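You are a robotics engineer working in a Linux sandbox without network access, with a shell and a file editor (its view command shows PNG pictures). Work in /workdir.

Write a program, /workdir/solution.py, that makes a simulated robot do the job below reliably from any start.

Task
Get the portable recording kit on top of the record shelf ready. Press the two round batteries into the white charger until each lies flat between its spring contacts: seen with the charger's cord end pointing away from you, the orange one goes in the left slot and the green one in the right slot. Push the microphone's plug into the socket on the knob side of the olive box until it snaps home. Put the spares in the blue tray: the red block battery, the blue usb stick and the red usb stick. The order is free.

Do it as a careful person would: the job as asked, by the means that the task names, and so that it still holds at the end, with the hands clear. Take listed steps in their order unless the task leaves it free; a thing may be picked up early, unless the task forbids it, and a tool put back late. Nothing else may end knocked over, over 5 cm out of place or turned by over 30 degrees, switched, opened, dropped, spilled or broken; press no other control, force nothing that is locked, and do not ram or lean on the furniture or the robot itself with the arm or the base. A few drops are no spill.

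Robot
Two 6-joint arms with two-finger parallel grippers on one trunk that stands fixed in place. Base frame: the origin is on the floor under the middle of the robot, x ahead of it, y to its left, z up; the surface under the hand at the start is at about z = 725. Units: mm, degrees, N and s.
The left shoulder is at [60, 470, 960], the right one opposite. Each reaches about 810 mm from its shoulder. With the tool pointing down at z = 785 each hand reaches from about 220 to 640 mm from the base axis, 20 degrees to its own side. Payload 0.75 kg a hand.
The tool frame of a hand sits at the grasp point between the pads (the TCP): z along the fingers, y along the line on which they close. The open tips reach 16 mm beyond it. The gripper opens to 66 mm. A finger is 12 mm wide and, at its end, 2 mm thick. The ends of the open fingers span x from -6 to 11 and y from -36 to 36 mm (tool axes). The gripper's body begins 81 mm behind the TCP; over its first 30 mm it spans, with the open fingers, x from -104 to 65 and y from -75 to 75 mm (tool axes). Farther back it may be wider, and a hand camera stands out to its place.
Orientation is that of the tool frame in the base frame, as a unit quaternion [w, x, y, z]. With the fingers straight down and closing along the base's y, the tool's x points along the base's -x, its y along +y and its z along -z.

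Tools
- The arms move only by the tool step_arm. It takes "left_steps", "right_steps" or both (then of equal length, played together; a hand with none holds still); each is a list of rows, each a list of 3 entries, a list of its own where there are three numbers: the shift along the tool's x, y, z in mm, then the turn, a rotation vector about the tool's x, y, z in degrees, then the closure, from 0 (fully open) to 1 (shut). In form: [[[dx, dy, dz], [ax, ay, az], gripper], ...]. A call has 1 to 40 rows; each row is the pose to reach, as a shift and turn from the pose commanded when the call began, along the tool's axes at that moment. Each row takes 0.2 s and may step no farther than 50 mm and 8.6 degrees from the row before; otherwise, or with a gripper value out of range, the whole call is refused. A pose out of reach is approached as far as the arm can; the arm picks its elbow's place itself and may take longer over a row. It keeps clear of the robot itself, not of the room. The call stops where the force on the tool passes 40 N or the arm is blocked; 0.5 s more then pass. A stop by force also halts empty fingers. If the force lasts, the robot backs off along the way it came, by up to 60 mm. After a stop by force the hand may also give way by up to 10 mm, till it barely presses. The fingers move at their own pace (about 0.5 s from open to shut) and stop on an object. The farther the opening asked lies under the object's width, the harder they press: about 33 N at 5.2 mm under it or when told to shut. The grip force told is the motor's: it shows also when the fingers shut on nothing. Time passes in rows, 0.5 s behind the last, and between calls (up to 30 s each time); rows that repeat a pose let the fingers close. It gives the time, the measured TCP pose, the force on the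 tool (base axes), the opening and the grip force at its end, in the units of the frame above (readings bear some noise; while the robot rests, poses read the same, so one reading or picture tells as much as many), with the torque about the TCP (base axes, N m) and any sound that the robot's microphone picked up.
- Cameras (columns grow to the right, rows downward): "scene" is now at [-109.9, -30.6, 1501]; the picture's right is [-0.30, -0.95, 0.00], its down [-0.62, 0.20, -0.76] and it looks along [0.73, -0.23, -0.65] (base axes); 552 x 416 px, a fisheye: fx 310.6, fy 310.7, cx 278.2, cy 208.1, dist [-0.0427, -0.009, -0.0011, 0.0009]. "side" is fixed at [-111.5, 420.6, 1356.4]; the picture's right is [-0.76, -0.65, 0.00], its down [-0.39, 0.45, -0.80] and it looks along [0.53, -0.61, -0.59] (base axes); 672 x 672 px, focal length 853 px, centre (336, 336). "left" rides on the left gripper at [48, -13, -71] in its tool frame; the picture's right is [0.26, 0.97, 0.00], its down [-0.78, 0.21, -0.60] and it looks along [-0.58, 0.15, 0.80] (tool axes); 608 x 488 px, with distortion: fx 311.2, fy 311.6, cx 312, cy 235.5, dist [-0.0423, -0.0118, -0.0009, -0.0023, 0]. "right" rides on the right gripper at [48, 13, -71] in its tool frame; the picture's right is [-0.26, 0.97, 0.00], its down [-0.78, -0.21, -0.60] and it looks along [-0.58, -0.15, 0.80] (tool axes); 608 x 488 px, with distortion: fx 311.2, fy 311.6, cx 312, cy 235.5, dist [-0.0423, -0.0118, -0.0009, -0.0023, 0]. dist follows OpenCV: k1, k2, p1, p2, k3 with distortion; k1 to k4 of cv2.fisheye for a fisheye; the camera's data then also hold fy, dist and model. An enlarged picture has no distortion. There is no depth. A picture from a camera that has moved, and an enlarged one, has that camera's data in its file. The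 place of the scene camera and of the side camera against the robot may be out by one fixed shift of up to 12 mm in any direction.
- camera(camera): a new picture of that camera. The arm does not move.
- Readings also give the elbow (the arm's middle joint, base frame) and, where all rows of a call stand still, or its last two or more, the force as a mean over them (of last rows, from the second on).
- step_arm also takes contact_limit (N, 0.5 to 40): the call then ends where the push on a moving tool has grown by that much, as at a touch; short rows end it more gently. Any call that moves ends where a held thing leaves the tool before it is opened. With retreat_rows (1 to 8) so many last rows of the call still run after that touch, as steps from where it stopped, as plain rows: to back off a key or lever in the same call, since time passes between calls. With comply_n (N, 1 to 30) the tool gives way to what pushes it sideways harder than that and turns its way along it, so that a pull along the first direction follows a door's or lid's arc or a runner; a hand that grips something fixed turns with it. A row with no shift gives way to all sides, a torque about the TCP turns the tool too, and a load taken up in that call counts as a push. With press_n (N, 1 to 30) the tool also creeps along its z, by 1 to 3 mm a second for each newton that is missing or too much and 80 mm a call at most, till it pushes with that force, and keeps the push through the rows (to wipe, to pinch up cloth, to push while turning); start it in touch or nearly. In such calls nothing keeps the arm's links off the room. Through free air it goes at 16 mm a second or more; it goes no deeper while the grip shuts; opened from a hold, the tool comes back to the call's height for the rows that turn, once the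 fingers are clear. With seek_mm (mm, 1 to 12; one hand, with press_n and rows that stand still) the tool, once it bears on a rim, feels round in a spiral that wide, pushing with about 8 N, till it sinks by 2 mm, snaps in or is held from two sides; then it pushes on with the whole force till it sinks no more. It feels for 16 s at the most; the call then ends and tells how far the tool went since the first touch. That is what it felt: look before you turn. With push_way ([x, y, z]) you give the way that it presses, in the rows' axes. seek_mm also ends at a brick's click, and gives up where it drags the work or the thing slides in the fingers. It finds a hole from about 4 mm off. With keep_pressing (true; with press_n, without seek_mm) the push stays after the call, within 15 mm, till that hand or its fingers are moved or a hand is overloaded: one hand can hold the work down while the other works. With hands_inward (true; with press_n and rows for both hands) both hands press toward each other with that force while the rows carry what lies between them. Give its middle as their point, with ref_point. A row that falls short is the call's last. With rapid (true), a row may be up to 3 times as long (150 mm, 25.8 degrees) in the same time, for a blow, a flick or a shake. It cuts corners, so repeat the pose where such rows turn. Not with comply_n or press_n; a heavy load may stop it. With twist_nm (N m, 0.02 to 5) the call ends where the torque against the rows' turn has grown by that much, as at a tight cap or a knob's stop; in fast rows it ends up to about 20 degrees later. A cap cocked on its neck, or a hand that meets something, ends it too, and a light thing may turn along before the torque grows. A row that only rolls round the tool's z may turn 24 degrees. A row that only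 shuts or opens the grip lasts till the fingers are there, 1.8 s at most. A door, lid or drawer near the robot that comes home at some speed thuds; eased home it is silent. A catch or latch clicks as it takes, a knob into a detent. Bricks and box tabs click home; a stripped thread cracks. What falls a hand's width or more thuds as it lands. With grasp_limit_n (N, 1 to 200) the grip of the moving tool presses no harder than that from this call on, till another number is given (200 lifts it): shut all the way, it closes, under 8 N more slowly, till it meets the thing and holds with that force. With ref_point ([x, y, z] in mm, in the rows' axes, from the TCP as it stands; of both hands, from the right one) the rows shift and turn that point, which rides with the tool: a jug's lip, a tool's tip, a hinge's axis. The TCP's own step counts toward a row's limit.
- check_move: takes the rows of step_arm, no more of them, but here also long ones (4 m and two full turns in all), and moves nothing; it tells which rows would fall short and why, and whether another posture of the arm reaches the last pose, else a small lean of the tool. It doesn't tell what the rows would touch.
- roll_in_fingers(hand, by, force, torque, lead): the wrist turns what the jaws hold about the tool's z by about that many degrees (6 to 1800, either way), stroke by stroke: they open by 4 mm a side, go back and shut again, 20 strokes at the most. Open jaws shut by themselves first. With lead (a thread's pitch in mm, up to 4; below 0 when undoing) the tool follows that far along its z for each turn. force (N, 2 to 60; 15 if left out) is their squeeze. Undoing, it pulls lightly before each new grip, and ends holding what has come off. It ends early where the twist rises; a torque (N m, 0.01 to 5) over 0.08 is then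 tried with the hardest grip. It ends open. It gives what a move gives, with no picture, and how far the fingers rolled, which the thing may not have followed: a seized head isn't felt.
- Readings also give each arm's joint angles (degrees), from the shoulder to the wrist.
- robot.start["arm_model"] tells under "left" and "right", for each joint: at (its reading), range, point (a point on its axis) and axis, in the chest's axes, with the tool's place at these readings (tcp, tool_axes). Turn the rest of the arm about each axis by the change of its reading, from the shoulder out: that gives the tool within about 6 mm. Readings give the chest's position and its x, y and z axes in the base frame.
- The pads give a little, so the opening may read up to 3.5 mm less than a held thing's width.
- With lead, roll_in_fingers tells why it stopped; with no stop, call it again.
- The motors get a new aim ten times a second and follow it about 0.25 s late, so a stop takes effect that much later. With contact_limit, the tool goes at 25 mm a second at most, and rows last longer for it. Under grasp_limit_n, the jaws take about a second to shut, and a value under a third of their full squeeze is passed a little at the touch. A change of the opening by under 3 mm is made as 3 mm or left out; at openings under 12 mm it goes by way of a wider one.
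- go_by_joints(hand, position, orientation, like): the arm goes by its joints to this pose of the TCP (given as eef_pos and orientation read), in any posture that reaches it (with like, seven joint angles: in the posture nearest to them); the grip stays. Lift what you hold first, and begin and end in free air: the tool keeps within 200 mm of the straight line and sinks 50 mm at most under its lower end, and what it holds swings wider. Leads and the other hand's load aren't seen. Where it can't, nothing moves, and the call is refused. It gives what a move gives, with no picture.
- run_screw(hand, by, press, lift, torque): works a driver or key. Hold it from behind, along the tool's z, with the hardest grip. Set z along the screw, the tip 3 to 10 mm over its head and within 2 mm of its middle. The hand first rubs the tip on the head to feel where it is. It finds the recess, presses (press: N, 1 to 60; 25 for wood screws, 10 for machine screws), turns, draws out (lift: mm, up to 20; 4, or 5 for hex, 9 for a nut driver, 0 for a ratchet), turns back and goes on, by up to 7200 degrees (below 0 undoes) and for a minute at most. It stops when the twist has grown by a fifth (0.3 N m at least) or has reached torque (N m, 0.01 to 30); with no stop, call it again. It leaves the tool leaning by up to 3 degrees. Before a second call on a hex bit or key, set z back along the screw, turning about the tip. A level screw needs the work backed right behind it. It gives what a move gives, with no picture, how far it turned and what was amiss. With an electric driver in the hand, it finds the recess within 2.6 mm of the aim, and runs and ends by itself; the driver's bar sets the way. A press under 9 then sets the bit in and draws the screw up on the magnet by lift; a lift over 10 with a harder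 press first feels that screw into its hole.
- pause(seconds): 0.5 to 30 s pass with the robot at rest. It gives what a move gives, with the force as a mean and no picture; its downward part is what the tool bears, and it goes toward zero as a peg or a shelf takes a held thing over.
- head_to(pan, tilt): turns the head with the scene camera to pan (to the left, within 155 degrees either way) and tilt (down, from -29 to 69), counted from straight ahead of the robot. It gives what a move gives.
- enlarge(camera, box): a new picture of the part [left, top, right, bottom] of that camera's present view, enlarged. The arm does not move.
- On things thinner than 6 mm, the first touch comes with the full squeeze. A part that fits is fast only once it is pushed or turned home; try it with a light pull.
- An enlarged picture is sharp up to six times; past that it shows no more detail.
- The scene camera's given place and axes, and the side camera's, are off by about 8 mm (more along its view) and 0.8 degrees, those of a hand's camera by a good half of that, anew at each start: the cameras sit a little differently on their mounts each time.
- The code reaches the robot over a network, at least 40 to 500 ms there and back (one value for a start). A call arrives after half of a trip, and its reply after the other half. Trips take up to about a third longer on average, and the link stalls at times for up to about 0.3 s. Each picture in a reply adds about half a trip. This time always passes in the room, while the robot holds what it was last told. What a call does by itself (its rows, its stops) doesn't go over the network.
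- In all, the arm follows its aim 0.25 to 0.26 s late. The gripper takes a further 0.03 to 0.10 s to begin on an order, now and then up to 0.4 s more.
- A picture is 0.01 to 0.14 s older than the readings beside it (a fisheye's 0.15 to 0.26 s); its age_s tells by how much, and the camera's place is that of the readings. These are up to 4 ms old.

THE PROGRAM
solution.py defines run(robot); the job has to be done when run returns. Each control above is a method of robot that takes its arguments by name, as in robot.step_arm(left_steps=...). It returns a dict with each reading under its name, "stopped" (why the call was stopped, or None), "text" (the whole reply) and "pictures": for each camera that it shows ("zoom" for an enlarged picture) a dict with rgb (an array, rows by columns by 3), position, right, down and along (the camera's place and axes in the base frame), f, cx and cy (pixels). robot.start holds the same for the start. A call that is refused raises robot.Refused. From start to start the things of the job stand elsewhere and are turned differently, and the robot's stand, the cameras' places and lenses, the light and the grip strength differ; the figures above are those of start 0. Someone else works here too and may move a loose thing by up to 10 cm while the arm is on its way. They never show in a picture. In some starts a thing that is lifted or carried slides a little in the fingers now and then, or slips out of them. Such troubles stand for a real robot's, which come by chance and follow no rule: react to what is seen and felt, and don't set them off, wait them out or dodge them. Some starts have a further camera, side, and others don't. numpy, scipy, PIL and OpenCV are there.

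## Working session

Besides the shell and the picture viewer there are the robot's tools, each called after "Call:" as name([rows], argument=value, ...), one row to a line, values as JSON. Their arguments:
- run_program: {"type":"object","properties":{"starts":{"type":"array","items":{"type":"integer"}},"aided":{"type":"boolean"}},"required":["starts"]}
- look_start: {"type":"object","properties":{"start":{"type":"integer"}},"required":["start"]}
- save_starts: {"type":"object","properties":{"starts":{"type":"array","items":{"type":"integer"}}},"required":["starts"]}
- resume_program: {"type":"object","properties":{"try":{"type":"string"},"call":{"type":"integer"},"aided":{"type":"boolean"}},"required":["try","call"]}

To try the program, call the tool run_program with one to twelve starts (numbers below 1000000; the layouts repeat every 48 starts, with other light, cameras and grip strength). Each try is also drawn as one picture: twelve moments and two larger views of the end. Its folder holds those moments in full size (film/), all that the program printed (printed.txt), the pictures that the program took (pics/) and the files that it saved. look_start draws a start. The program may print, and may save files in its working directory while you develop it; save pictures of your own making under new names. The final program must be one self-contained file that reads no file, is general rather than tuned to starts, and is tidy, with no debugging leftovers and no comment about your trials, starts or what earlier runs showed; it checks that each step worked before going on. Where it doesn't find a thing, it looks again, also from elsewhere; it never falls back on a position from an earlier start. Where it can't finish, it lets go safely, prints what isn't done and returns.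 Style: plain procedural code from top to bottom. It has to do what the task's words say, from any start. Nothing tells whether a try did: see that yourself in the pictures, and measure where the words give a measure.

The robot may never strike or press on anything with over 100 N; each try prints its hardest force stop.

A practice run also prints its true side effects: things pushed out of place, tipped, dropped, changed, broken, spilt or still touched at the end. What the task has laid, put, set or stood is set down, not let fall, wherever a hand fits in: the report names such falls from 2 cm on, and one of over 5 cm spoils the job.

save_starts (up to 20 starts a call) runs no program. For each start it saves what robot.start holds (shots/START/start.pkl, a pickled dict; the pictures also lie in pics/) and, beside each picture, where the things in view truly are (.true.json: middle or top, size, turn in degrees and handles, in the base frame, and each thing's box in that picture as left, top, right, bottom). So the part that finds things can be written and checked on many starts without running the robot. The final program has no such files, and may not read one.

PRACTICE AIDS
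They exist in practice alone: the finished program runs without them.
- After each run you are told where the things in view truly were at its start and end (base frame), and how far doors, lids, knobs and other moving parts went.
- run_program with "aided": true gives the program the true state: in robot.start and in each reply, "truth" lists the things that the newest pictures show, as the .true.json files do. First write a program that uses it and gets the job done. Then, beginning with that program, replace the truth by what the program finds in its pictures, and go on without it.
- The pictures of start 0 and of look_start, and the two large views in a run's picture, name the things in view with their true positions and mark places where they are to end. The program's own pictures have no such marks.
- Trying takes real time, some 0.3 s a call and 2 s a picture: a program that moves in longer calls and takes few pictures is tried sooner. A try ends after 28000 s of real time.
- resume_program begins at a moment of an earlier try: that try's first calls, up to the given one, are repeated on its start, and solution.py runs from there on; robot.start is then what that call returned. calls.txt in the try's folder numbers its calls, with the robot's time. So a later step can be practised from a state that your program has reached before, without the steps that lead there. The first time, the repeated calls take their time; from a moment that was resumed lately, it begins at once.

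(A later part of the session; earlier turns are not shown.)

```bash
cd /workdir && cat src/h_plug.py src/i_run.py
```

```text
# ---------------------------------------------------------------- the plug

NOSE = np.array([18.0, 0.0, 0.0])               # front of the plug's body, in its own frame


def snapped(world):
    return any("snap" in arm["sounds"] for arm in world["arms"])


def box_is_backed(world):
    box = world["things"]["box"]
    return "backed" in world and abs(within(box, world["backed"])[1]) < 8


def back_the_box(world, arm):
    """Slides the light box back until the wall holds it, so that it can take the push of the plug."""
    tip = np.array([0.0, 0.0, 16.0])
    search(world, "box", arm)
    box = world["things"]["box"]
    world.setdefault("home", box["position"])
    way = box["rotation"][:, 1]
    rotation = fingers_down(heading(way), 30)
    start = box["position"] + box["rotation"] @ [5, -64, 6] - rotation @ tip
    set_gap(arm, 0)
    travel(world, arm, start - 35 * way + 15 * UP, rotation)
    move(arm, start - 10 * way, rotation, pace=8)
    home_in(arm, tip, start - 8 * way + rotation @ tip, 1.5, 3)
    to_edge = max(0, int(gaps(box["position"][None], obstacles(world))[0, 0, 0]) - 76)
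    move(arm, start + to_edge * way, rotation, pace=4, learn=False)
    reached = [(tool_pose(arm)[0] - start) @ way]
    for distance in range(to_edge + 4, to_edge + 60, 4):
        move(arm, start + distance * way, rotation, pace=99, learn=False)
        reached.append((tool_pose(arm)[0] - start) @ way)
        if distance - reached[-1] > 9 and reached[-1] - reached[-3:][0] < 2.5:
            break
    else:
        raise Failed("no wall was felt behind the box")
    relax(arm)
    move(arm, tool_pose(arm)[0] - 35 * way + 15 * UP, rotation, pace=8, learn=False)
    world["things"]["box"] = dict(box, position=box["position"] + reached[-1] * way)
    search(world, "box", arm)
    world["backed"] = world["things"]["box"]["position"]


def socket_shift(world, view):
    """How far from its known place, across the line of sight, a view shows the socket; None if it doesn't."""
    box, view = world["things"]["box"], dict(view, free=np.ones(view["rgb"].shape[:2], np.float32))
    mouth, facing = box["position"] + box["rotation"] @ SOCKET, plug_pose(world, 0)[1]
    fits = [fit([view], dict(SOCKET_MODEL, position=mouth + view["axes"] @ [across, down, 0], rotation=facing),
                (4, 2.5, 1.5, 1, 0.6), (5, 5, 0.01, 0.01, 0.01, 0.01), view["axes"])
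            for across, down in product((0, -5, 5), repeat=2)]
    socket = max(fits, key=lambda thing: thing["score"])
    return socket["position"] - mouth if socket["score"] > 0.45 else None


def side_views(world, arm):
    """The other hand's enlarged view of the held plug and the socket, if it can get one."""
    helper = next(other for other in world["arms"] if other is not arm)
    position, rotation = plug_pose(world, -10)
    target, bearing = position + rotation @ NOSE, heading(rotation[:, 0])
    poses = (viewpoint(world, helper, target, 185, bearing - angle * helper["side"], slant)
             for angle, slant in product((65, 55, 45), (52, 58, 63)))
    pose = next((pose for pose in poses if pose), None)
    if pose is None:
        return []
    travel(world, helper, *pose)
    set_gap(helper, 66)
    view = look_closer(helper, target, 115)
    withdraw(world, helper)
    shift = socket_shift(world, view)
    if shift is None:
        return []
    # The view is shifted to agree on the socket, and the fingers that hide things in it are the holder's.
    position, rotation = tool_pose(arm)
    return [dict(view, place=view["place"] - shift, tcp=position, tool=rotation, gap=arm["gap"])]


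def aim_plug(world, arm):
    """Measures the socket from where it shows beside the fingers, and then the plug, held just before it."""
    box = world["things"]["box"]
    mouth = box["position"] + box["rotation"] @ SOCKET
    for depth, aside in ((18, 27), (10, 40)):
        position, rotation = plug_pose(world, depth)
        travel(world, arm, *holding(arm["load"], position + rotation @ [0, aside * arm["side"], 55], rotation))
        view = look_closer(arm, mouth, 100)
        shift = socket_shift(world, view)
        if shift is not None:
            break
    else:
        raise Failed("the socket was not seen")
    ray = mouth + shift - view["place"]
    box["position"] = box["position"] + shift - ray * shift[2] / ray[2]
    travel(world, arm, *holding(arm["load"], *plug_pose(world, -22)))
    return check_load(world, arm, [look(arm)] + side_views(world, arm), (-12, 12))


def push_plug(world, arm, bias, force):
    """Guides the pin into the socket until the plug's body touches squarely, and then pushes hard."""
    load, (position, rotation) = arm["load"], plug_pose(world, 0)
    position, way = position + rotation @ bias, rotation[:, 0]
    nose, line = load["position"] + load["rotation"] @ NOSE, position + rotation @ NOSE
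    move(arm, *holding(load, position - 8 * way, rotation), pace=4)
    for depth in (-4, 4, 12, 18):
        home_in(arm, nose, line + depth * way, 1.0, 3)
    for _ in range(3):
        home_in(arm, nose, line + (PIN_LENGTH - 3) * way, 0.8, 3)
        nudge(arm, line + (PIN_LENGTH + 0.3) * way - at(arm, nose), nose, learn=False)
        if np.linalg.norm(np.cross(at(arm, nose) - line, way)) < 1.1:
            break
    bear(arm, nose, force * way - 2 * UP)


def plug_in(world, arm):
    """Pushes the held plug home. Further pushes are aimed afresh, and vary a little in force and place."""
    for pushes, (bias, force) in enumerate(((0, 27), (0, 29), (1.1, 31), (-1.1, 31))):
        if not aim_plug(world, arm) and pushes:
            raise Failed("the plug has turned in the fingers")
        push_plug(world, arm, np.array([0, -arm["side"], 1]) * bias, force)
        if snapped(world):
            return
        move(arm, *holding(arm["load"], *plug_pose(world, -22)), pace=6, learn=False)
    raise Failed("the plug didn't snap home")


def draw_box_back(world, arm):
    """Draws the box to its own place by the plug, which also tries the plug's hold."""
    box, (position, rotation) = world["things"]["box"], tool_pose(arm)
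    way = box["rotation"][:, 1]
    move(arm, position + (within(box, world["home"])[1] - 4) * way, rotation, pace=4, learn=False)
    box["position"] = box["position"] + (tool_pose(arm)[0] - position) * [1, 1, 0]
    let_go(world, arm)
    check_plug(world, look_over(world, arm, (box["position"] + plug_pose(world, 0)[0]) / 2, 2))


def check_plug(world, views):
    """Finds the box in the views, and makes sure that the plug sits in its socket."""
    if not (confirm(world, views, "box") or identify(world, views, "box")):
        search(world, "box")
    position, rotation = plug_pose(world, PIN_LENGTH)
    body = dict(world["things"]["plug"], position=position, rotation=rotation)
    plug = fit(views, dict(body, parts=body["parts"][:1]), (6, 4, 2.5, 1.5), (5, 5, 1, 0.01, 2, 5), rotation)
    note(world, dict(plug, parts=body["parts"]))
    if plug["score"] < 0.25 and identify(world, views, "plug"):
        for arm in world["arms"]:
            arm["sounds"] = ""


def plugged(world):
    return snapped(world) and np.linalg.norm(world["things"]["box"]["position"] - world["home"]) < 30


# ---------------------------------------------------------------- the job

# The red stick goes first while the tray is empty. The tall block battery would stand in the hand's way there.
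WAITING = {"red usb stick": -60, "block battery": 45}


def copies(views):
    """The survey's views with their arms' common wood tones. What is worked out from a copy is dropped with it."""
    return [dict(view, wood=view["arm"]["wood"]) for view in views]


def get_bearings(world):
    """Calibrates the arms and finds the things."""
    views = survey(world["arms"], 0)
    try:
        world["shelf"] = calibrate(world["arms"], views)
    except Failed as trouble:
        print(trouble)
        views = survey(world["arms"], np.array([25, -50, -10]))
        world["shelf"] = calibrate(world["arms"], views)
    map_shelf(world, copies(views))
    for name in MODELS:
        identify(world, copies(views), name)


def is_done(world, name):
    if world["unsure"] & {name, GOALS[name]}:
        return False
    return in_slot(world, name) if name in SLOTS else in_tray(world, name) if name in SPARES else plugged(world)


def next_move(world, names):
    """The first of these things that can be taken well, else the least awkward one. The plug waits for the others.

    A thing whose place is in doubt comes first, with no plan.
    """
    for name in names:
        if world["unsure"] & {name, GOALS[name]}:
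            return name, None
    options = []
    for name in names:
        way = plan(world, name) if name != "plug" or not options else None
        if way:
            options.append((way["cost"] + WAITING.get(name, 0), name, way))
            if options[-1][0] < 28:
                break
    return min(options)[1:] if options else (names[0], None)


def find_again(world, name):
    """Looks for a thing and for its goal."""
    if not world["unsure"] & {name, GOALS[name]}:
        raise Failed(f"there is no way to take the {name}")
    if GOALS[name] in world["unsure"]:
        search(world, GOALS[name])
    if name == "plug" and snapped(world):
        check_plug(world, look_over(world, nearest_arm(world, world["home"]), plug_pose(world, PIN_LENGTH)[0], 2))
    elif name in world["unsure"]:
        search(world, name)


def bring(world, name, way):
    """Takes one thing and brings it to its goal, or to a place from where that can be done."""
    arm = way["arm"]
    if name == "plug" and not snapped(world) and not box_is_backed(world):
        back_the_box(world, arm)
    elif not grip(world, name, way):
        print(f"the {name} has been moved")
    elif name == "plug" and snapped(world):
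        draw_box_back(world, arm)
    else:
        lift(arm)
        if way["relay"]:
            set_down(world, arm, lambda: [way["relay"]])
        elif name in SLOTS:
            seat_battery(world, arm)
        elif name in SPARES:
            set_down(world, arm, lambda: tray_places(world, arm["load"]), "tray")
        else:
            plug_in(world, arm)
            draw_box_back(world, arm)


def put_aside(world, arm):
    """Sets the load down on bare shelf nearby."""
    lift(arm, 10)
    if arm["load"]["name"] == "plug":
        position, rotation = tool_pose(arm)
        move(arm, position - 45 * world["things"]["box"]["rotation"][:, 1], rotation, pace=8, learn=False)
    load, here = arm["load"], carried(arm["load"], *tool_pose(arm))
    set_down(world, arm, lambda: [(cost + np.linalg.norm(turn_of(rotation @ here["rotation"].T)) / 10, point, rotation)
                                  for cost, point, rotation in free_places(world, load, here["position"])])


def lower(world, arm):
    """Lowers the load until it rests on whatever is below."""
    position, rotation = tool_pose(arm)
    above = at(arm, arm["load"]["position"])[2] - arm["load"]["size"][2] / 2 - world["shelf"]
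    for depth in np.arange(4, above + 4, 4):
        move(arm, position - depth * UP, rotation, pace=99, learn=False)
        if tool_pose(arm)[0][2] > position[2] - depth + 9:
            break


def recover(world):
    """After a step has gone wrong: frees the hands without letting anything fall, and takes them off the shelf."""
    for arm in world["arms"]:
        if arm["parked"]:
            continue
        attempt(world, relax, arm)
        for way_out in (put_aside, lower):
            if still_held(world, arm) and not (arm["load"]["name"] == "plug" and snapped(world)):
                attempt(world, way_out, world, arm)
        if arm["load"] or tool_pose(arm)[0][2] < world["shelf"] + 45:
            attempt(world, let_go, world, arm)


def attempt(world, step, *arguments):
    """Runs a step and tells whether it worked."""
    try:
        step(*arguments)
    except (Failed, world["robot"].Refused) as trouble:
        print(trouble)
        return False
    return True


def review(world):
    """Looks once more at what has been put into the charger and the tray."""
    for goal in ("charger", "tray"):
        names = [name for name in GOALS if GOALS[name] == goal and is_done(world, name)]
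        if names:
            place = world["things"][goal]["position"]
            views = look_over(world, nearest_arm(world, place), place, 2, 160)
            world["unsure"].update(names + [goal])
            if confirm(world, views, goal):
                for name in names:
                    (check_battery if name in SLOTS else confirm)(world, views, name)


def work(world, tries):
    """Goes on until each thing is at its goal or has used up its tries."""
    while names := [name for name in GOALS if tries[name] and not is_done(world, name)]:
        name, way = next_move(world, names)
        tries[name] -= 1
        if not (attempt(world, bring, world, name, way) if way else attempt(world, find_again, world, name)):
            tries[name] = max(0, tries[name] - 1)
            recover(world)
            world["unsure"].update([name, GOALS[name]])


def run(robot):
    arms = [make_arm(robot, name) for name in ("left", "right")]
    world = dict(robot=robot, arms=arms, things={}, unsure=set(MODELS))
    if attempt(world, get_bearings, world):
        tries = dict.fromkeys(GOALS, 16)
        work(world, tries)
        attempt(world, review, world)
        work(world, tries)
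        for arm in arms:
            if not arm["parked"]:
                attempt(world, withdraw, world, arm)
    undone = [f"the {name} is not in the {goal}" for name, goal in GOALS.items() if not is_done(world, name)]
    print("Not done: " + "; ".join(undone) if undone else "The recording kit is ready.")
```

Call:
run_program(starts=[51,52,53,54,55,56,57,58], aided=true)

```text
start 51: the program ran to its end; ended at 1166 s after 486 calls; force stops 1, the hardest at 40 N; side effects: none; picture: runs/048_start51/film.png
truly, at the start (base frame, mm): rechargeable battery middle [372.0, 61.0, 732.0], turned 29.0 degrees; first charger slot top [449.0, -57.0, 743.0], turned 90.0 degrees; rechargeable battery middle [275.0, -75.0, 732.0], turned 92.0 degrees; second charger slot top [411.0, -57.0, 743.0], turned 90.0 degrees; usb stick middle [351.0, 140.0, 729.0], turned 90.0 degrees; blue battery tray middle [504.0, 199.0, 732.0], turned 36.0 degrees; usb stick middle [571.0, 70.0, 729.0], turned 90.0 degrees; block battery middle [294.0, 121.0, 749.0], turned -39.0 degrees; microphone plug middle [358.0, -200.0, 731.0], turned 90.0 degrees; interface input socket middle [457.0, -164.0, 748.0], turned -90.0 degrees; interface gain knob middle [449.0, -200.0, 748.0], turned to 135.0 degrees (shut 0.0, open 270.0); battery charger middle [430.0, -50.0, 739.0], turned 180.0 degrees; headphones middle [450.0, 410.0, 762.0], turned 90.0 degrees; interface volume knob middle [449.0, -280.0, 753.0], turned to 135.0 degrees (shut 0.0, open 270.0); olive audio interface middle [520.0, -230.0, 751.0], turned -90.0 degrees; microphone cord middle [419.0, -322.0, 742.0]
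truly, at the end (base frame, mm): rechargeable battery middle [440.0, -56.0, 755.0], turned -48.0 degrees; first charger slot top [448.0, -59.0, 743.0], turned 91.0 degrees; rechargeable battery middle [411.0, -60.0, 750.0], turned 90.0 degrees; second charger slot top [411.0, -59.0, 743.0], turned 91.0 degrees; usb stick middle [479.0, 176.0, 733.0], turned 35.0 degrees; blue battery tray middle [507.0, 197.0, 732.0], turned 35.0 degrees; usb stick middle [532.0, 214.0, 733.0], turned 36.0 degrees; block battery middle [518.0, 185.0, 753.0], turned -40.0 degrees; microphone plug middle [439.0, -164.0, 748.0], turned -86.0 degrees; interface input socket middle [458.0, -163.0, 748.0], turned -86.0 degrees; microphone cord middle [401.0, -330.0, 740.0]; headphones middle [450.0, 410.0, 762.0], turned 90.0 degrees; interface volume knob middle [457.0, -279.0, 752.0], turned to 135.0 degrees (shut 0.0, open 270.0); interface gain knob middle [452.0, -200.0, 748.0], turned to 135.0 degrees (shut 0.0, open 270.0); microphone middle [521.0, -465.0, 744.0], turned 87.0 degrees; olive audio interface middle [526.0, -225.0, 751.0], turned -86.0 degrees
truly, parts that move: interface gain knob turns from 0 (shut) to 270 (open) degrees: 135 at the start, 135 to 135 on the way, 135 at the end; interface volume knob turns from 0 (shut) to 270 (open) degrees: 135 at the start, 135 to 135 on the way, 135 at the end
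86 DROP orange battery row 23 28 [444. -51. 792.]
87 the arm was stopped: let go for practice
112 the orange battery was not found
135 the orange battery was not found
158 the orange battery was not found
181 the orange battery was not found
204 the orange battery was not found
227 the orange battery was not found
250 the orange battery was not found
265 DROP green battery row 31 40 [395. -60. 792.]
266 the arm was stopped: let go for practice
321 DROP blue usb stick row 17 33 [409. 151. 774.]
322 the arm was stopped: let go for practice
414 DROP plug row 23 40 [ 436. -198.  793.]
415 the arm was stopped: let go for practice
486 Not done: the orange battery is not in the charger

start 52: the program ran to its end; ended at 677 s after 338 calls; force stops 1, the hardest at 40 N; side effects: none; picture: runs/048_start52/film.png
truly, at the start (base frame, mm): rechargeable battery middle [347.0, -101.0, 732.0], turned 9.0 degrees; first charger slot top [449.0, -57.0, 743.0], turned 90.0 degrees; rechargeable battery middle [374.0, 49.0, 732.0], turned 41.0 degrees; second charger slot top [411.0, -57.0, 743.0], turned 90.0 degrees; usb stick middle [351.0, 140.0, 729.0], turned 90.0 degrees; blue battery tray middle [486.0, 194.0, 732.0], turned 95.0 degrees; usb stick middle [571.0, 70.0, 729.0], turned 90.0 degrees; block battery middle [427.0, 57.0, 749.0], turned -21.0 degrees; microphone plug middle [358.0, -200.0, 731.0], turned 90.0 degrees; interface input socket middle [457.0, -164.0, 748.0], turned -90.0 degrees; interface gain knob middle [449.0, -200.0, 748.0], turned to 135.0 degrees (shut 0.0, open 270.0); interface volume knob middle [449.0, -280.0, 753.0], turned to 135.0 degrees (shut 0.0, open 270.0); olive audio interface middle [520.0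, -230.0, 751.0], turned -90.0 degrees; battery charger middle [430.0, -50.0, 739.0], turned 180.0 degrees; microphone cord middle [419.0, -322.0, 742.0]; charger mains cord middle [542.0, -115.0, 729.0]
truly, at the end (base frame, mm): rechargeable battery middle [448.0, -59.0, 750.0], turned -90.0 degrees; first charger slot top [449.0, -59.0, 743.0], turned 90.0 degrees; rechargeable battery middle [413.0, -60.0, 750.0], turned -89.0 degrees; second charger slot top [412.0, -59.0, 743.0], turned 90.0 degrees; usb stick middle [485.0, 229.0, 733.0], turned 95.0 degrees; blue battery tray middle [489.0, 192.0, 732.0], turned 95.0 degrees; usb stick middle [490.0, 157.0, 733.0], turned 95.0 degrees; block battery middle [505.0, 196.0, 753.0], turned -70.0 degrees; microphone plug middle [438.0, -163.0, 748.0], turned -87.0 degrees; interface input socket middle [458.0, -162.0, 748.0], turned -87.0 degrees; microphone cord middle [402.0, -329.0, 740.0]; headphones middle [450.0, 410.0, 762.0], turned 90.0 degrees; interface volume knob middle [456.0, -278.0, 752.0], turned to 135.0 degrees (shut 0.0, open 270.0); interface gain knob middle [452.0, -198.0, 748.0], turned to 135.0 degrees (shut 0.0, open 270.0); microphone middle [521.0, -465.0, 744.0], turned 87.0 degrees; olive audio interface middle [525.0, -225.0, 751.0], turned -87.0 degrees
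truly, parts that move: interface gain knob turns from 0 (shut) to 270 (open) degrees: 135 at the start, 135 to 135 on the way, 135 at the end; interface volume knob turns from 0 (shut) to 270 (open) degrees: 135 at the start, 135 to 135 on the way, 135 at the end
82 DROP orange battery row 12 24 [407. -70. 792.]
83 the arm was stopped: let go for practice
97 the orange battery has been moved
138 DROP green battery row 7 34 [374.  44. 810.]
139 the arm was stopped: let go for practice
196 DROP blue usb stick row 15 40 [391. 157. 777.]
197 the arm was stopped: let go for practice
242 DROP block battery row 19 20 [502. 190. 798.]
243 the arm was stopped: let go for practice
338 The recording kit is ready.

start 53: the program ran to its end; ended at 604 s after 291 calls; force stops 1, the hardest at 40 N; side effects: none; picture: runs/048_start53/film.png
truly, at the start (base frame, mm): rechargeable battery middle [343.0, -133.0, 732.0], turned 93.0 degrees; first charger slot top [449.0, -107.0, 743.0], turned 90.0 degrees; rechargeable battery middle [290.0, -16.0, 732.0], turned -9.0 degrees; second charger slot top [411.0, -107.0, 743.0], turned 90.0 degrees; usb stick middle [351.0, 90.0, 729.0], turned 90.0 degrees; blue battery tray middle [501.0, 123.0, 732.0], turned 177.0 degrees; usb stick middle [571.0, 20.0, 729.0], turned 90.0 degrees; block battery middle [328.0, 33.0, 749.0], turned -12.0 degrees; microphone plug middle [358.0, -250.0, 731.0], turned 90.0 degrees; interface input socket middle [457.0, -214.0, 748.0], turned -90.0 degrees; battery charger middle [430.0, -100.0, 739.0], turned 180.0 degrees; interface gain knob middle [449.0, -250.0, 748.0], turned to 135.0 degrees (shut 0.0, open 270.0); headphones middle [450.0, 360.0, 762.0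], turned 90.0 degrees; interface volume knob middle [449.0, -330.0, 753.0], turned to 135.0 degrees (shut 0.0, open 270.0); olive audio interface middle [520.0, -280.0, 751.0], turned -90.0 degrees; microphone cord middle [419.0, -372.0, 742.0]
truly, at the end (base frame, mm): rechargeable battery middle [447.0, -112.0, 750.0], turned 91.0 degrees; first charger slot top [449.0, -111.0, 743.0], turned 90.0 degrees; rechargeable battery middle [412.0, -110.0, 750.0], turned 90.0 degrees; second charger slot top [411.0, -111.0, 743.0], turned 90.0 degrees; usb stick middle [540.0, 119.0, 733.0], turned 177.0 degrees; blue battery tray middle [504.0, 121.0, 732.0], turned 176.0 degrees; usb stick middle [472.0, 143.0, 738.0], turned -3.0 degrees; block battery middle [508.0, 134.0, 753.0], turned -107.0 degrees; microphone plug middle [440.0, -212.0, 748.0], turned -86.0 degrees; interface input socket middle [459.0, -210.0, 748.0], turned -86.0 degrees; microphone cord middle [402.0, -379.0, 740.0]; interface volume knob middle [459.0, -327.0, 752.0], turned to 135.0 degrees (shut 0.0, open 270.0); headphones middle [450.0, 360.0, 762.0], turned 90.0 degrees; interface gain knob middle [454.0, -247.0, 748.0], turned to 135.0 degrees (shut 0.0, open 270.0); olive audio interface middle [527.0, -272.0, 751.0], turned -86.0 degrees; microphone middle [521.0, -515.0, 744.0], turned 87.0 degrees
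truly, parts that move: interface gain knob turns from 0 (shut) to 270 (open) degrees: 135 at the start, 135 to 135 on the way, 135 at the end; interface volume knob turns from 0 (shut) to 270 (open) degrees: 135 at the start, 135 to 135 on the way, 135 at the end
59 DROP red usb stick row 33 39 [468. 138. 774.]
60 the arm was stopped: let go for practice
75 the orange battery is not where it was
124 DROP green battery row 13 18 [ 403. -107.  793.]
125 the arm was stopped: let go for practice
199 DROP block battery row 33 34 [510. 136. 801.]
200 the arm was stopped: let go for practice
291 The recording kit is ready.

start 54: the program ran to its end; ended at 1376 s after 549 calls; force stops 1, the hardest at 40 N; side effects: none; picture: runs/048_start54/film.png
truly, at the start (base frame, mm): rechargeable battery middle [285.0, 9.0, 732.0], turned 108.0 degrees; first charger slot top [449.0, -7.0, 743.0], turned 90.0 degrees; rechargeable battery middle [336.0, 44.0, 732.0], turned -68.0 degrees; second charger slot top [411.0, -7.0, 743.0], turned 90.0 degrees; usb stick middle [351.0, 190.0, 729.0], turned 90.0 degrees; blue battery tray middle [521.0, 251.0, 732.0], turned 31.0 degrees; usb stick middle [571.0, 120.0, 729.0], turned 90.0 degrees; block battery middle [383.0, 234.0, 749.0], turned 164.0 degrees; microphone plug middle [358.0, -150.0, 731.0], turned 90.0 degrees; interface input socket middle [457.0, -114.0, 748.0], turned -90.0 degrees; interface gain knob middle [449.0, -150.0, 748.0], turned to 135.0 degrees (shut 0.0, open 270.0); battery charger middle [430.0, 0.0, 739.0], turned 180.0 degrees; interface volume knob middle [449.0, -230.0, 753.0], turned to 135.0 degrees (shut 0.0, open 270.0); olive audio interface middle [520.0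, -180.0, 751.0], turned -90.0 degrees; charger mains cord middle [542.0, -65.0, 729.0]; microphone cord middle [419.0, -272.0, 742.0]
truly, at the end (base frame, mm): rechargeable battery middle [447.0, -10.0, 750.0], turned 92.0 degrees; first charger slot top [446.0, -9.0, 743.0], turned 91.0 degrees; rechargeable battery middle [402.0, -19.0, 756.0], turned -105.0 degrees; second charger slot top [408.0, -10.0, 743.0], turned 91.0 degrees; usb stick middle [503.0, 312.0, 733.0], turned -145.0 degrees; blue battery tray middle [470.0, 296.0, 732.0], turned 32.0 degrees; usb stick middle [473.0, 301.0, 733.0], turned 52.0 degrees; block battery middle [462.0, 277.0, 743.0], turned 136.0 degrees; microphone plug middle [439.0, -113.0, 748.0], turned -87.0 degrees; interface input socket middle [458.0, -112.0, 748.0], turned -87.0 degrees; microphone cord middle [402.0, -278.0, 741.0]; headphones middle [450.0, 460.0, 762.0], turned 90.0 degrees; interface volume knob middle [456.0, -228.0, 752.0], turned to 135.0 degrees (shut 0.0, open 270.0); microphone middle [521.0, -415.0, 744.0], turned 87.0 degrees; interface gain knob middle [452.0, -148.0, 748.0], turned to 135.0 degrees (shut 0.0, open 270.0); olive audio interface middle [525.0, -175.0, 751.0], turned -87.0 degrees
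truly, parts that move: interface gain knob turns from 0 (shut) to 270 (open) degrees: 135 at the start, 135 to 135 on the way, 135 at the end; interface volume knob turns from 0 (shut) to 270 (open) degrees: 135 at the start, 135 to 135 on the way, 135 at the end
58 DROP red usb stick row 27 37 [544. 266. 777.]
59 the arm was stopped: let go for practice
101 DROP orange battery row 6 18 [332.  -1. 779.]
102 the arm was stopped: let go for practice
155 DROP green battery row 16 17 [417.  -5. 796.]
156 the arm was stopped: let go for practice
179 DROP blue usb stick row 25 27 [500. 318. 778.]
180 the arm was stopped: let go for practice
201 DROP block battery row 10 17 [449. 267. 800.]
202 the arm was stopped: let go for practice
216 the green battery has been moved
252 DROP plug row 30 40 [ 461. -149.  808.]
253 the arm was stopped: let go for practice
303 there is no way to take the green battery
316 the green battery is not where it was
332 the green battery has been moved
332 there is no way to take the green battery
450 the red usb stick was not found
473 the red usb stick was not found
496 the red usb stick was not found
519 the red usb stick was not found
542 the red usb stick was not found
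549 Not done: the red usb stick is not in the tray; the green battery is not in the charger

start 55: the program ran to its end; ended at 726 s after 329 calls; force stops 1, the hardest at 40 N; side effects: none; picture: runs/048_start55/film.png
truly, at the start (base frame, mm): rechargeable battery middle [280.0, -41.0, 732.0], turned -177.0 degrees; first charger slot top [449.0, -57.0, 743.0], turned 90.0 degrees; rechargeable battery middle [272.0, 12.0, 732.0], turned -166.0 degrees; second charger slot top [411.0, -57.0, 743.0], turned 90.0 degrees; usb stick middle [351.0, 140.0, 729.0], turned 90.0 degrees; blue battery tray middle [494.0, 191.0, 732.0], turned 13.0 degrees; usb stick middle [571.0, 70.0, 729.0], turned 90.0 degrees; block battery middle [360.0, -28.0, 749.0], turned -14.0 degrees; microphone plug middle [358.0, -200.0, 731.0], turned 90.0 degrees; interface input socket middle [457.0, -164.0, 748.0], turned -90.0 degrees; interface volume knob middle [449.0, -280.0, 753.0], turned to 135.0 degrees (shut 0.0, open 270.0); interface gain knob middle [449.0, -200.0, 748.0], turned to 135.0 degrees (shut 0.0, open 270.0); olive audio interface middle [520.0, -230.0, 751.0], turned -90.0 degrees; microphone cord middle [419.0, -322.0, 742.0]; charger mains cord middle [542.0, -115.0, 729.0]; battery charger middle [430.0, -50.0, 739.0], turned 180.0 degrees
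truly, at the end (base frame, mm): rechargeable battery middle [452.0, -63.0, 750.0], turned 85.0 degrees; first charger slot top [451.0, -63.0, 743.0], turned 85.0 degrees; rechargeable battery middle [415.0, -60.0, 750.0], turned -95.0 degrees; second charger slot top [414.0, -59.0, 743.0], turned 85.0 degrees; usb stick middle [458.0, 175.0, 746.0], turned -170.0 degrees; blue battery tray middle [495.0, 190.0, 732.0], turned 13.0 degrees; usb stick middle [461.0, 183.0, 733.0], turned -2.0 degrees; block battery middle [518.0, 197.0, 738.0], turned 31.0 degrees; microphone plug middle [436.0, -165.0, 748.0], turned -86.0 degrees; interface input socket middle [456.0, -163.0, 748.0], turned -86.0 degrees; microphone cord middle [400.0, -331.0, 740.0]; headphones middle [450.0, 410.0, 762.0], turned 90.0 degrees; interface volume knob middle [456.0, -279.0, 752.0], turned to 135.0 degrees (shut 0.0, open 270.0); interface gain knob middle [450.0, -200.0, 748.0], turned to 135.0 degrees (shut 0.0, open 270.0); microphone middle [521.0, -465.0, 744.0], turned 87.0 degrees; olive audio interface middle [524.0, -224.0, 751.0], turned -86.0 degrees
truly, parts that move: interface volume knob turns from 0 (shut) to 270 (open) degrees: 135 at the start, 135 to 135 on the way, 135 at the end; interface gain knob turns from 0 (shut) to 270 (open) degrees: 135 at the start, 135 to 135 on the way, 135 at the end
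122 DROP green battery row 30 40 [342. -14. 809.]
123 the arm was stopped: let go for practice
147 DROP blue usb stick row 38 40 [475. 169. 778.]
148 the arm was stopped: let go for practice
170 DROP block battery row 9 40 [384. -10. 808.]
171 the arm was stopped: let go for practice
329 The recording kit is ready.

start 56: the program ran to its end; ended at 767 s after 341 calls; force stops 1, the hardest at 40 N; side effects: none; picture: runs/048_start56/film.png
truly, at the start (base frame, mm): rechargeable battery middle [262.0, -183.0, 732.0], turned 102.0 degrees; first charger slot top [449.0, -107.0, 743.0], turned 90.0 degrees; rechargeable battery middle [348.0, -192.0, 732.0], turned 92.0 degrees; second charger slot top [411.0, -107.0, 743.0], turned 90.0 degrees; usb stick middle [351.0, 90.0, 729.0], turned 90.0 degrees; blue battery tray middle [497.0, 164.0, 732.0], turned -75.0 degrees; usb stick middle [571.0, 20.0, 729.0], turned 90.0 degrees; block battery middle [357.0, 150.0, 749.0], turned 78.0 degrees; microphone plug middle [358.0, -250.0, 731.0], turned 90.0 degrees; interface input socket middle [457.0, -214.0, 748.0], turned -90.0 degrees; interface gain knob middle [449.0, -250.0, 748.0], turned to 135.0 degrees (shut 0.0, open 270.0); interface volume knob middle [449.0, -330.0, 753.0], turned to 135.0 degrees (shut 0.0, open 270.0); battery charger middle [430.0, -100.0, 739.0], turned 180.0 degrees; olive audio interface middle [520.0, -280.0, 751.0], turned -90.0 degrees; microphone cord middle [419.0, -372.0, 742.0]; charger mains cord middle [542.0, -165.0, 729.0]
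truly, at the end (base frame, mm): rechargeable battery middle [382.0, -123.0, 732.0], turned 91.0 degrees; first charger slot top [448.0, -108.0, 743.0], turned 90.0 degrees; rechargeable battery middle [412.0, -109.0, 750.0], turned 90.0 degrees; second charger slot top [411.0, -109.0, 743.0], turned 90.0 degrees; usb stick middle [538.0, 222.0, 733.0], turned -74.0 degrees; blue battery tray middle [547.0, 187.0, 732.0], turned -74.0 degrees; usb stick middle [557.0, 157.0, 733.0], turned 107.0 degrees; block battery middle [544.0, 186.0, 738.0], turned -74.0 degrees; microphone plug middle [437.0, -212.0, 748.0], turned -86.0 degrees; interface input socket middle [456.0, -211.0, 748.0], turned -86.0 degrees; microphone cord middle [402.0, -378.0, 740.0]; headphones middle [450.0, 360.0, 762.0], turned 90.0 degrees; interface volume knob middle [457.0, -327.0, 752.0], turned to 135.0 degrees (shut 0.0, open 270.0); interface gain knob middle [451.0, -247.0, 748.0], turned to 135.0 degrees (shut 0.0, open 270.0); olive audio interface middle [524.0, -272.0, 751.0], turned -86.0 degrees; microphone middle [521.0, -515.0, 744.0], turned 87.0 degrees
truly, parts that move: interface gain knob turns from 0 (shut) to 270 (open) degrees: 135 at the start, 135 to 135 on the way, 135 at the end; interface volume knob turns from 0 (shut) to 270 (open) degrees: 135 at the start, 135 to 135 on the way, 135 at the end
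89 DROP orange battery row 11 16 [ 426. -120.  792.]
90 the arm was stopped: let go for practice
166 DROP block battery row 15 31 [460. 153. 798.]
167 the arm was stopped: let go for practice
236 DROP plug row 26 40 [ 446. -251.  797.]
237 the arm was stopped: let go for practice
288 there is no way to take the orange battery
297 there is no way to take the orange battery
306 there is no way to take the orange battery
315 there is no way to take the orange battery
324 there is no way to take the orange battery
341 Not done: the orange battery is not in the charger

start 57: the program ran to its end; ended at 787 s after 379 calls; force stops 1, the hardest at 40 N; side effects: none; picture: runs/048_start57/film.png
truly, at the start (base frame, mm): rechargeable battery middle [283.0, -62.0, 732.0], turned 3.0 degrees; first charger slot top [449.0, -107.0, 743.0], turned 90.0 degrees; rechargeable battery middle [269.0, -140.0, 732.0], turned -87.0 degrees; second charger slot top [411.0, -107.0, 743.0], turned 90.0 degrees; usb stick middle [351.0, 90.0, 729.0], turned 90.0 degrees; blue battery tray middle [491.0, 99.0, 732.0], turned -174.0 degrees; usb stick middle [571.0, 20.0, 729.0], turned 90.0 degrees; block battery middle [303.0, 8.0, 749.0], turned 173.0 degrees; microphone plug middle [358.0, -250.0, 731.0], turned 90.0 degrees; interface input socket middle [457.0, -214.0, 748.0], turned -90.0 degrees; interface gain knob middle [449.0, -250.0, 748.0], turned to 135.0 degrees (shut 0.0, open 270.0); interface volume knob middle [449.0, -330.0, 753.0], turned to 135.0 degrees (shut 0.0, open 270.0); microphone cord middle [419.0, -372.0, 742.0]; olive audio interface middle [520.0, -280.0, 751.0], turned -90.0 degrees; battery charger middle [430.0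, -100.0, 739.0], turned 180.0 degrees; charger mains cord middle [542.0, -165.0, 729.0]
truly, at the end (base frame, mm): rechargeable battery middle [444.0, -110.0, 750.0], turned 91.0 degrees; first charger slot top [446.0, -110.0, 743.0], turned 91.0 degrees; rechargeable battery middle [409.0, -111.0, 750.0], turned 91.0 degrees; second charger slot top [408.0, -110.0, 743.0], turned 91.0 degrees; usb stick middle [465.0, 143.0, 733.0], turned -4.0 degrees; blue battery tray middle [512.0, 145.0, 732.0], turned -174.0 degrees; usb stick middle [529.0, 129.0, 733.0], turned 95.0 degrees; block battery middle [530.0, 160.0, 742.0], turned 60.0 degrees; microphone plug middle [436.0, -213.0, 748.0], turned -86.0 degrees; interface input socket middle [456.0, -211.0, 748.0], turned -86.0 degrees; microphone cord middle [402.0, -378.0, 740.0]; interface volume knob middle [455.0, -328.0, 752.0], turned to 135.0 degrees (shut 0.0, open 270.0); headphones middle [450.0, 360.0, 762.0], turned 90.0 degrees; interface gain knob middle [449.0, -248.0, 748.0], turned to 135.0 degrees (shut 0.0, open 270.0); olive audio interface middle [523.0, -273.0, 751.0], turned -86.0 degrees; microphone middle [521.0, -515.0, 744.0], turned 87.0 degrees
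truly, parts that move: interface gain knob turns from 0 (shut) to 270 (open) degrees: 135 at the start, 135 to 135 on the way, 135 at the end; interface volume knob turns from 0 (shut) to 270 (open) degrees: 135 at the start, 135 to 135 on the way, 135 at the end
96 DROP orange battery row 21 40 [339. -76. 779.]
97 the arm was stopped: let go for practice
186 DROP blue usb stick row 22 29 [462. 134. 779.]
187 the arm was stopped: let go for practice
210 DROP block battery row 17 40 [373.  51. 798.]
211 the arm was stopped: let go for practice
284 DROP plug row 18 40 [ 415. -252.  787.]
285 the arm was stopped: let go for practice
296 there is no way to take the plug
305 there is no way to take the plug
379 The recording kit is ready.

start 58: the program ran to its end; ended at 1580 s after 692 calls; force stops 1, the hardest at 40 N; side effects: cell tray was pushed out of place; picture: runs/048_start58/film.png
truly, at the start (base frame, mm): rechargeable battery middle [395.0, -60.0, 732.0], turned 19.0 degrees; first charger slot top [499.0, -57.0, 743.0], turned 90.0 degrees; rechargeable battery middle [353.0, -114.0, 732.0], turned -23.0 degrees; second charger slot top [461.0, -57.0, 743.0], turned 90.0 degrees; usb stick middle [401.0, 140.0, 729.0], turned 90.0 degrees; blue battery tray middle [541.0, 188.0, 732.0], turned -4.0 degrees; usb stick middle [621.0, 70.0, 729.0], turned 90.0 degrees; block battery middle [401.0, 65.0, 749.0], turned 177.0 degrees; microphone plug middle [408.0, -200.0, 731.0], turned 90.0 degrees; interface input socket middle [507.0, -164.0, 748.0], turned -90.0 degrees; battery charger middle [480.0, -50.0, 739.0], turned 180.0 degrees; headphones middle [500.0, 410.0, 762.0], turned 90.0 degrees; interface gain knob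 middle [499.0, -200.0, 748.0], turned to 135.0 degrees (shut 0.0, open 270.0); interface volume knob middle [499.0, -280.0, 753.0], turned to 135.0 degrees (shut 0.0, open 270.0); microphone cord middle [469.0, -322.0, 742.0]; olive audio interface middle [570.0, -230.0, 751.0], turned -90.0 degrees
truly, at the end (base frame, mm): rechargeable battery middle [499.0, -57.0, 750.0], turned 90.0 degrees; first charger slot top [499.0, -58.0, 743.0], turned 90.0 degrees; rechargeable battery middle [463.0, -59.0, 750.0], turned -89.0 degrees; second charger slot top [461.0, -58.0, 743.0], turned 90.0 degrees; usb stick middle [401.0, 138.0, 729.0], turned 90.0 degrees; blue battery tray middle [382.0, 143.0, 740.0], turned 118.0 degrees; usb stick middle [386.0, 200.0, 741.0], turned -152.0 degrees; block battery middle [402.0, 62.0, 749.0], turned -176.0 degrees; microphone plug middle [486.0, -162.0, 748.0], turned -87.0 degrees; interface input socket middle [506.0, -161.0, 748.0], turned -87.0 degrees; microphone cord middle [452.0, -328.0, 740.0]; headphones middle [494.0, 421.0, 762.0], turned 85.0 degrees; interface volume knob middle [504.0, -277.0, 752.0], turned to 135.0 degrees (shut 0.0, open 270.0); interface gain knob middle [500.0, -197.0, 748.0], turned to 135.0 degrees (shut 0.0, open 270.0); microphone middle [571.0, -465.0, 744.0], turned 87.0 degrees; olive audio interface middle [573.0, -223.0, 751.0], turned -87.0 degrees
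truly, parts that move: interface gain knob turns from 0 (shut) to 270 (open) degrees: 135 at the start, 135 to 135 on the way, 135 at the end; interface volume knob turns from 0 (shut) to 270 (open) degrees: 135 at the start, 135 to 135 on the way, 135 at the end
60 DROP red usb stick row 17 39 [593. 172. 782.]
61 the arm was stopped: let go for practice
75 the red usb stick is not where it was
101 the tray was not seen
140 the tray was not seen
172 the tray was not found
191 the tray was not found
210 the tray was not found
229 the tray was not found
248 the tray was not found
267 the tray was not found
286 the tray was not found
305 the tray was not found
324 the tray was not found
343 the tray was not found
362 the tray was not found
381 the tray was not found
400 the tray was not found
419 the tray was not found
438 the tray was not found
457 the tray was not found
476 the tray was not found
495 the tray was not found
514 the tray was not found
554 DROP green battery row 6 17 [402. -88. 781.]
555 the arm was stopped: let go for practice
628 DROP plug row 24 40 [ 493. -198.  793.]
629 the arm was stopped: let go for practice
692 Not done: the red usb stick is not in the tray; the blue usb stick is not in the tray; the block battery is not in the tray
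```

```bash
cd /workdir && grep -l "slipped" runs/04[3-7]*/log.txt; grep -h "slipped\|moved$\|not where" runs/04[3-7]*/log.txt | head -40; sed -n 1,75p runs/048_start58/log.txt | cut -c1-200
```

```text
139 !! the blue usb stick has been moved
77 !! the orange battery is not where it was
97 !! the orange battery has been moved
112 !! the green battery is not where it was
106 !! the red usb stick has been moved
106 !! the green battery has been moved
49 !! calibration: 55 pairs of views agree within 0.28 mm
49 !! calibration: 183 pairs of views agree within 0.21 mm
49 !! calibration: 177 pairs of views agree within 0.20 mm
   49 see orange battery True 0.73 0.11 [399.33 -56.74 731.5 ] [ 4.33  3.26 -0.5   0.72]
   49 see green battery True 0.72 0.10 [ 357.01 -111.49  731.5 ] [ 4.01  2.51 -0.5  -0.98]
   49 see blue usb stick True 0.85 0.11 [405.07 143.37 728.5 ] [ 4.07  3.37 -0.5  -0.45]
   49 see red usb stick True 0.85 0.16 [626.18  73.22 728.5 ] [ 5.18  3.22 -0.5   0.79]
   49 see block battery True 0.75 0.11 [404.72  67.96 747.  ] [ 3.72  2.96 -2.    4.28]
   49 see tray True 0.97 0.16 [544.88 191.92 731.5 ] [ 3.88  3.92 -0.5  -0.54]
   49 see charger True 0.65 0.08 [484.98 -46.98 739.  ] None
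   49 see box True 0.61 0.13 [ 571.34 -226.59  750.5 ] [ 1.34  3.41 -0.5  -0.11]
   49 see plug True 0.57 0.15 [ 412.35 -196.21  730.5 ] [ 4.35  3.79 -0.5   1.99]
49 t 98.5 BRING red usb stick l c39 y-9 l40 g35 
   52 see red usb stick True 0.79 0.59 [624.12  73.11 728.5 ] [ 3.12  3.11 -0.5   0.91]
60 !! DROP red usb stick row 17 39 [593. 172. 782.]
   # 61 step_arm let go for practice None [593. 172. 782.] [ 8. -6. -7.] [ 27.  55.   0.  56.   7.  55. -14.] 39
61 !! the arm was stopped: let go for practice
   68 see tray True 0.92 0.15 [544.17 191.75 731.5 ] [ 3.17  3.75 -0.5   0.44]
   72 see red usb stick False 0.79 0.59 [596.83 166.49 728.5 ] [  4.83   7.49 -11.5  -13.92]
   72 see red usb stick True 0.53 0.20 [597.48 163.04 732.5 ] [ 5.48  4.04 -7.5  -1.2 ]
72 t 169.5 BRING red usb stick l c63 y-38 l15 g35 
   75 see red usb stick False 0.53 0.20 [597.48 163.04 732.5 ] [ 5.48  4.04 -7.5  -1.2 ]
   75 see red usb stick False 0.53 0.20 [597.48 163.04 732.5 ] [ 5.48  4.04 -7.5  -1.2 ]
75 !! the red usb stick is not where it was
   81 see tray True 0.92 0.15 [544.16 191.75 731.5 ] [ 3.16  3.75 -0.5   0.55]
   85 see red usb stick True 0.51 0.21 [597.47 163.01 732.5 ] [ 5.47  4.01 -7.5  -1.  ]
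85 t 197.3 BRING red usb stick l c62 y2 l20 g42 
   88 see red usb stick True 0.56 0.30 [599.6  163.23 732.5 ] [ 7.6   4.23 -7.5   2.33]
   97 load 0.50 [ 6.09 -0.06 14.9 ] moved [ 0.31 -0.06  0.29] [9.27 3.09 6.35] err [  5.78   7.01  -7.97 -10.06] gap 19.5 tilt 92.5 
   97 see tray False 0.92 0.15 [544.16 191.75 731.5 ] [ 74.16  61.75 -31.5   89.55]
   101 see tray False 0.92 0.15 [544.16 191.75 731.5 ] [ 59.16 -30.25 -57.5  -19.45]
   101 see tray False 0.92 0.15 [544.16 191.75 731.5 ] [ 59.16 -30.25 -57.5  -19.45]
101 !! the tray was not seen
   105 load 0.47 [ 6.23 -0.06 15.  ] moved [ 0.15 -0.    0.09] [ 2.35  1.48 -1.58] err [ 8.22  5.03 -8.31 -9.01] gap 19.5 tilt 91.4 
   115 see red usb stick True 0.49 0.36 [561.98 282.7  728.5 ] [  8.98   9.7  -10.5    0.3 ]
   120 see tray False 0.92 0.15 [544.16 191.75 731.5 ] [ 48.16 -74.25  -0.5  -43.45]
   120 see tray True 0.58 0.56 [497.85 268.02 731.5 ] [ 1.85  2.02 -0.5   0.13]
   124 see red usb stick True 0.47 0.20 [558.62 275.88 728.5 ] [  5.62   2.88 -10.5   -0.87]
124 t 281.0 BRING red usb stick l c16 y-142 l-10 g32 
   127 see red usb stick True 0.61 0.23 [556.12 276.5  728.5 ] [  3.12   3.5  -10.5   -0.89]
   136 load 0.42 [ 2.97  0.08 17.56] moved [0.96 0.08 0.2 ] [ 0.01  0.43 -0.17] err [  5.85   2.51 -10.12  -0.32] gap 19.5 tilt 89.1 
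   136 see tray False 0.58 0.56 [497.85 268.02 731.5 ] [ 25.85  83.02 -27.5   89.13]
   140 see tray False 0.58 0.56 [497.85 268.02 731.5 ] [  1.85  64.02 -50.5  -71.87]
   140 see tray False 0.58 0.56 [497.85 268.02 731.5 ] [  1.85  64.02 -50.5  -71.87]
140 !! the tray was not seen
   144 load 0.42 [ 2.86  0.1  17.62] moved [-0.11  0.02  0.06] [-0.01  0.38  0.03] err [  6.12   2.22 -10.05   0.01] gap 19.5 tilt 89.2 
   154 see red usb stick True 0.46 0.27 [392.33 203.4  728.5 ] [  6.33   3.4  -12.5   -7.65]
   159 see tray False 0.58 0.56 [497.85 268.02 731.5 ] [115.85 125.02  -8.5  -78.87]
   159 see tray False 0.58 0.56 [497.85 268.02 731.5 ] [115.85 125.02  -8.5  -78.87]
   172 see tray False 0.58 0.56 [497.85 268.02 731.5 ] [115.85 125.02  -8.5  -78.87]
172 !! the tray was not found
   178 see tray False 0.58 0.56 [497.85 268.02 731.5 ] [115.85 125.02  -8.5  -78.87]
   178 see tray False 0.58 0.56 [497.85 268.02 731.5 ] [115.85 125.02  -8.5  -78.87]
   191 see tray False 0.58 0.56 [497.85 268.02 731.5 ] [115.85 125.02  -8.5  -78.87]
191 !! the tray was not found
   197 see tray False 0.58 0.56 [497.85 268.02 731.5 ] [115.85 125.02  -8.5  -78.87]
   197 see tray False 0.58 0.56 [497.85 268.02 731.5 ] [115.85 125.02  -8.5  -78.87]
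   210 see tray False 0.58 0.56 [497.85 268.02 731.5 ] [115.85 125.02  -8.5  -78.87]
210 !! the tray was not found
   216 see tray False 0.58 0.56 [497.85 268.02 731.5 ] [115.85 125.02  -8.5  -78.87]
   216 see tray False 0.58 0.56 [497.85 268.02 731.5 ] [115.85 125.02  -8.5  -78.87]
   229 see tray False 0.58 0.56 [497.85 268.02 731.5 ] [115.85 125.02  -8.5  -78.87]
229 !! the tray was not found
   235 see tray False 0.58 0.56 [497.85 268.02 731.5 ] [115.85 125.02  -8.5  -78.87]
   235 see tray False 0.58 0.56 [497.85 268.02 731.5 ] [115.85 125.02  -8.5  -78.87]
   248 see tray False 0.58 0.56 [497.85 268.02 731.5 ] [115.85 125.02  -8.5  -78.87]
248 !! the tray was not found
   254 see tray False 0.58 0.56 [497.85 268.02 731.5 ] [115.85 125.02  -8.5  -78.87]
   254 see tray False 0.58 0.56 [497.85 268.02 731.5 ] [115.85 125.02  -8.5  -78.87]
   267 see tray False 0.58 0.56 [497.85 268.02 731.5 ] [115.85 125.02  -8.5  -78.87]
267 !! the tray was not found
   273 see tray False 0.58 0.56 [497.85 268.02 731.5 ] [115.85 125.02  -8.5  -78.87]
   273 see tray False 0.58 0.56 [497.85 268.02 731.5 ] [115.85 125.02  -8.5  -78.87]
   286 see tray False 0.58 0.56 [497.85 268.02 731.5 ] [115.85 125.02  -8.5  -78.87]
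286 !! the tray was not found
```

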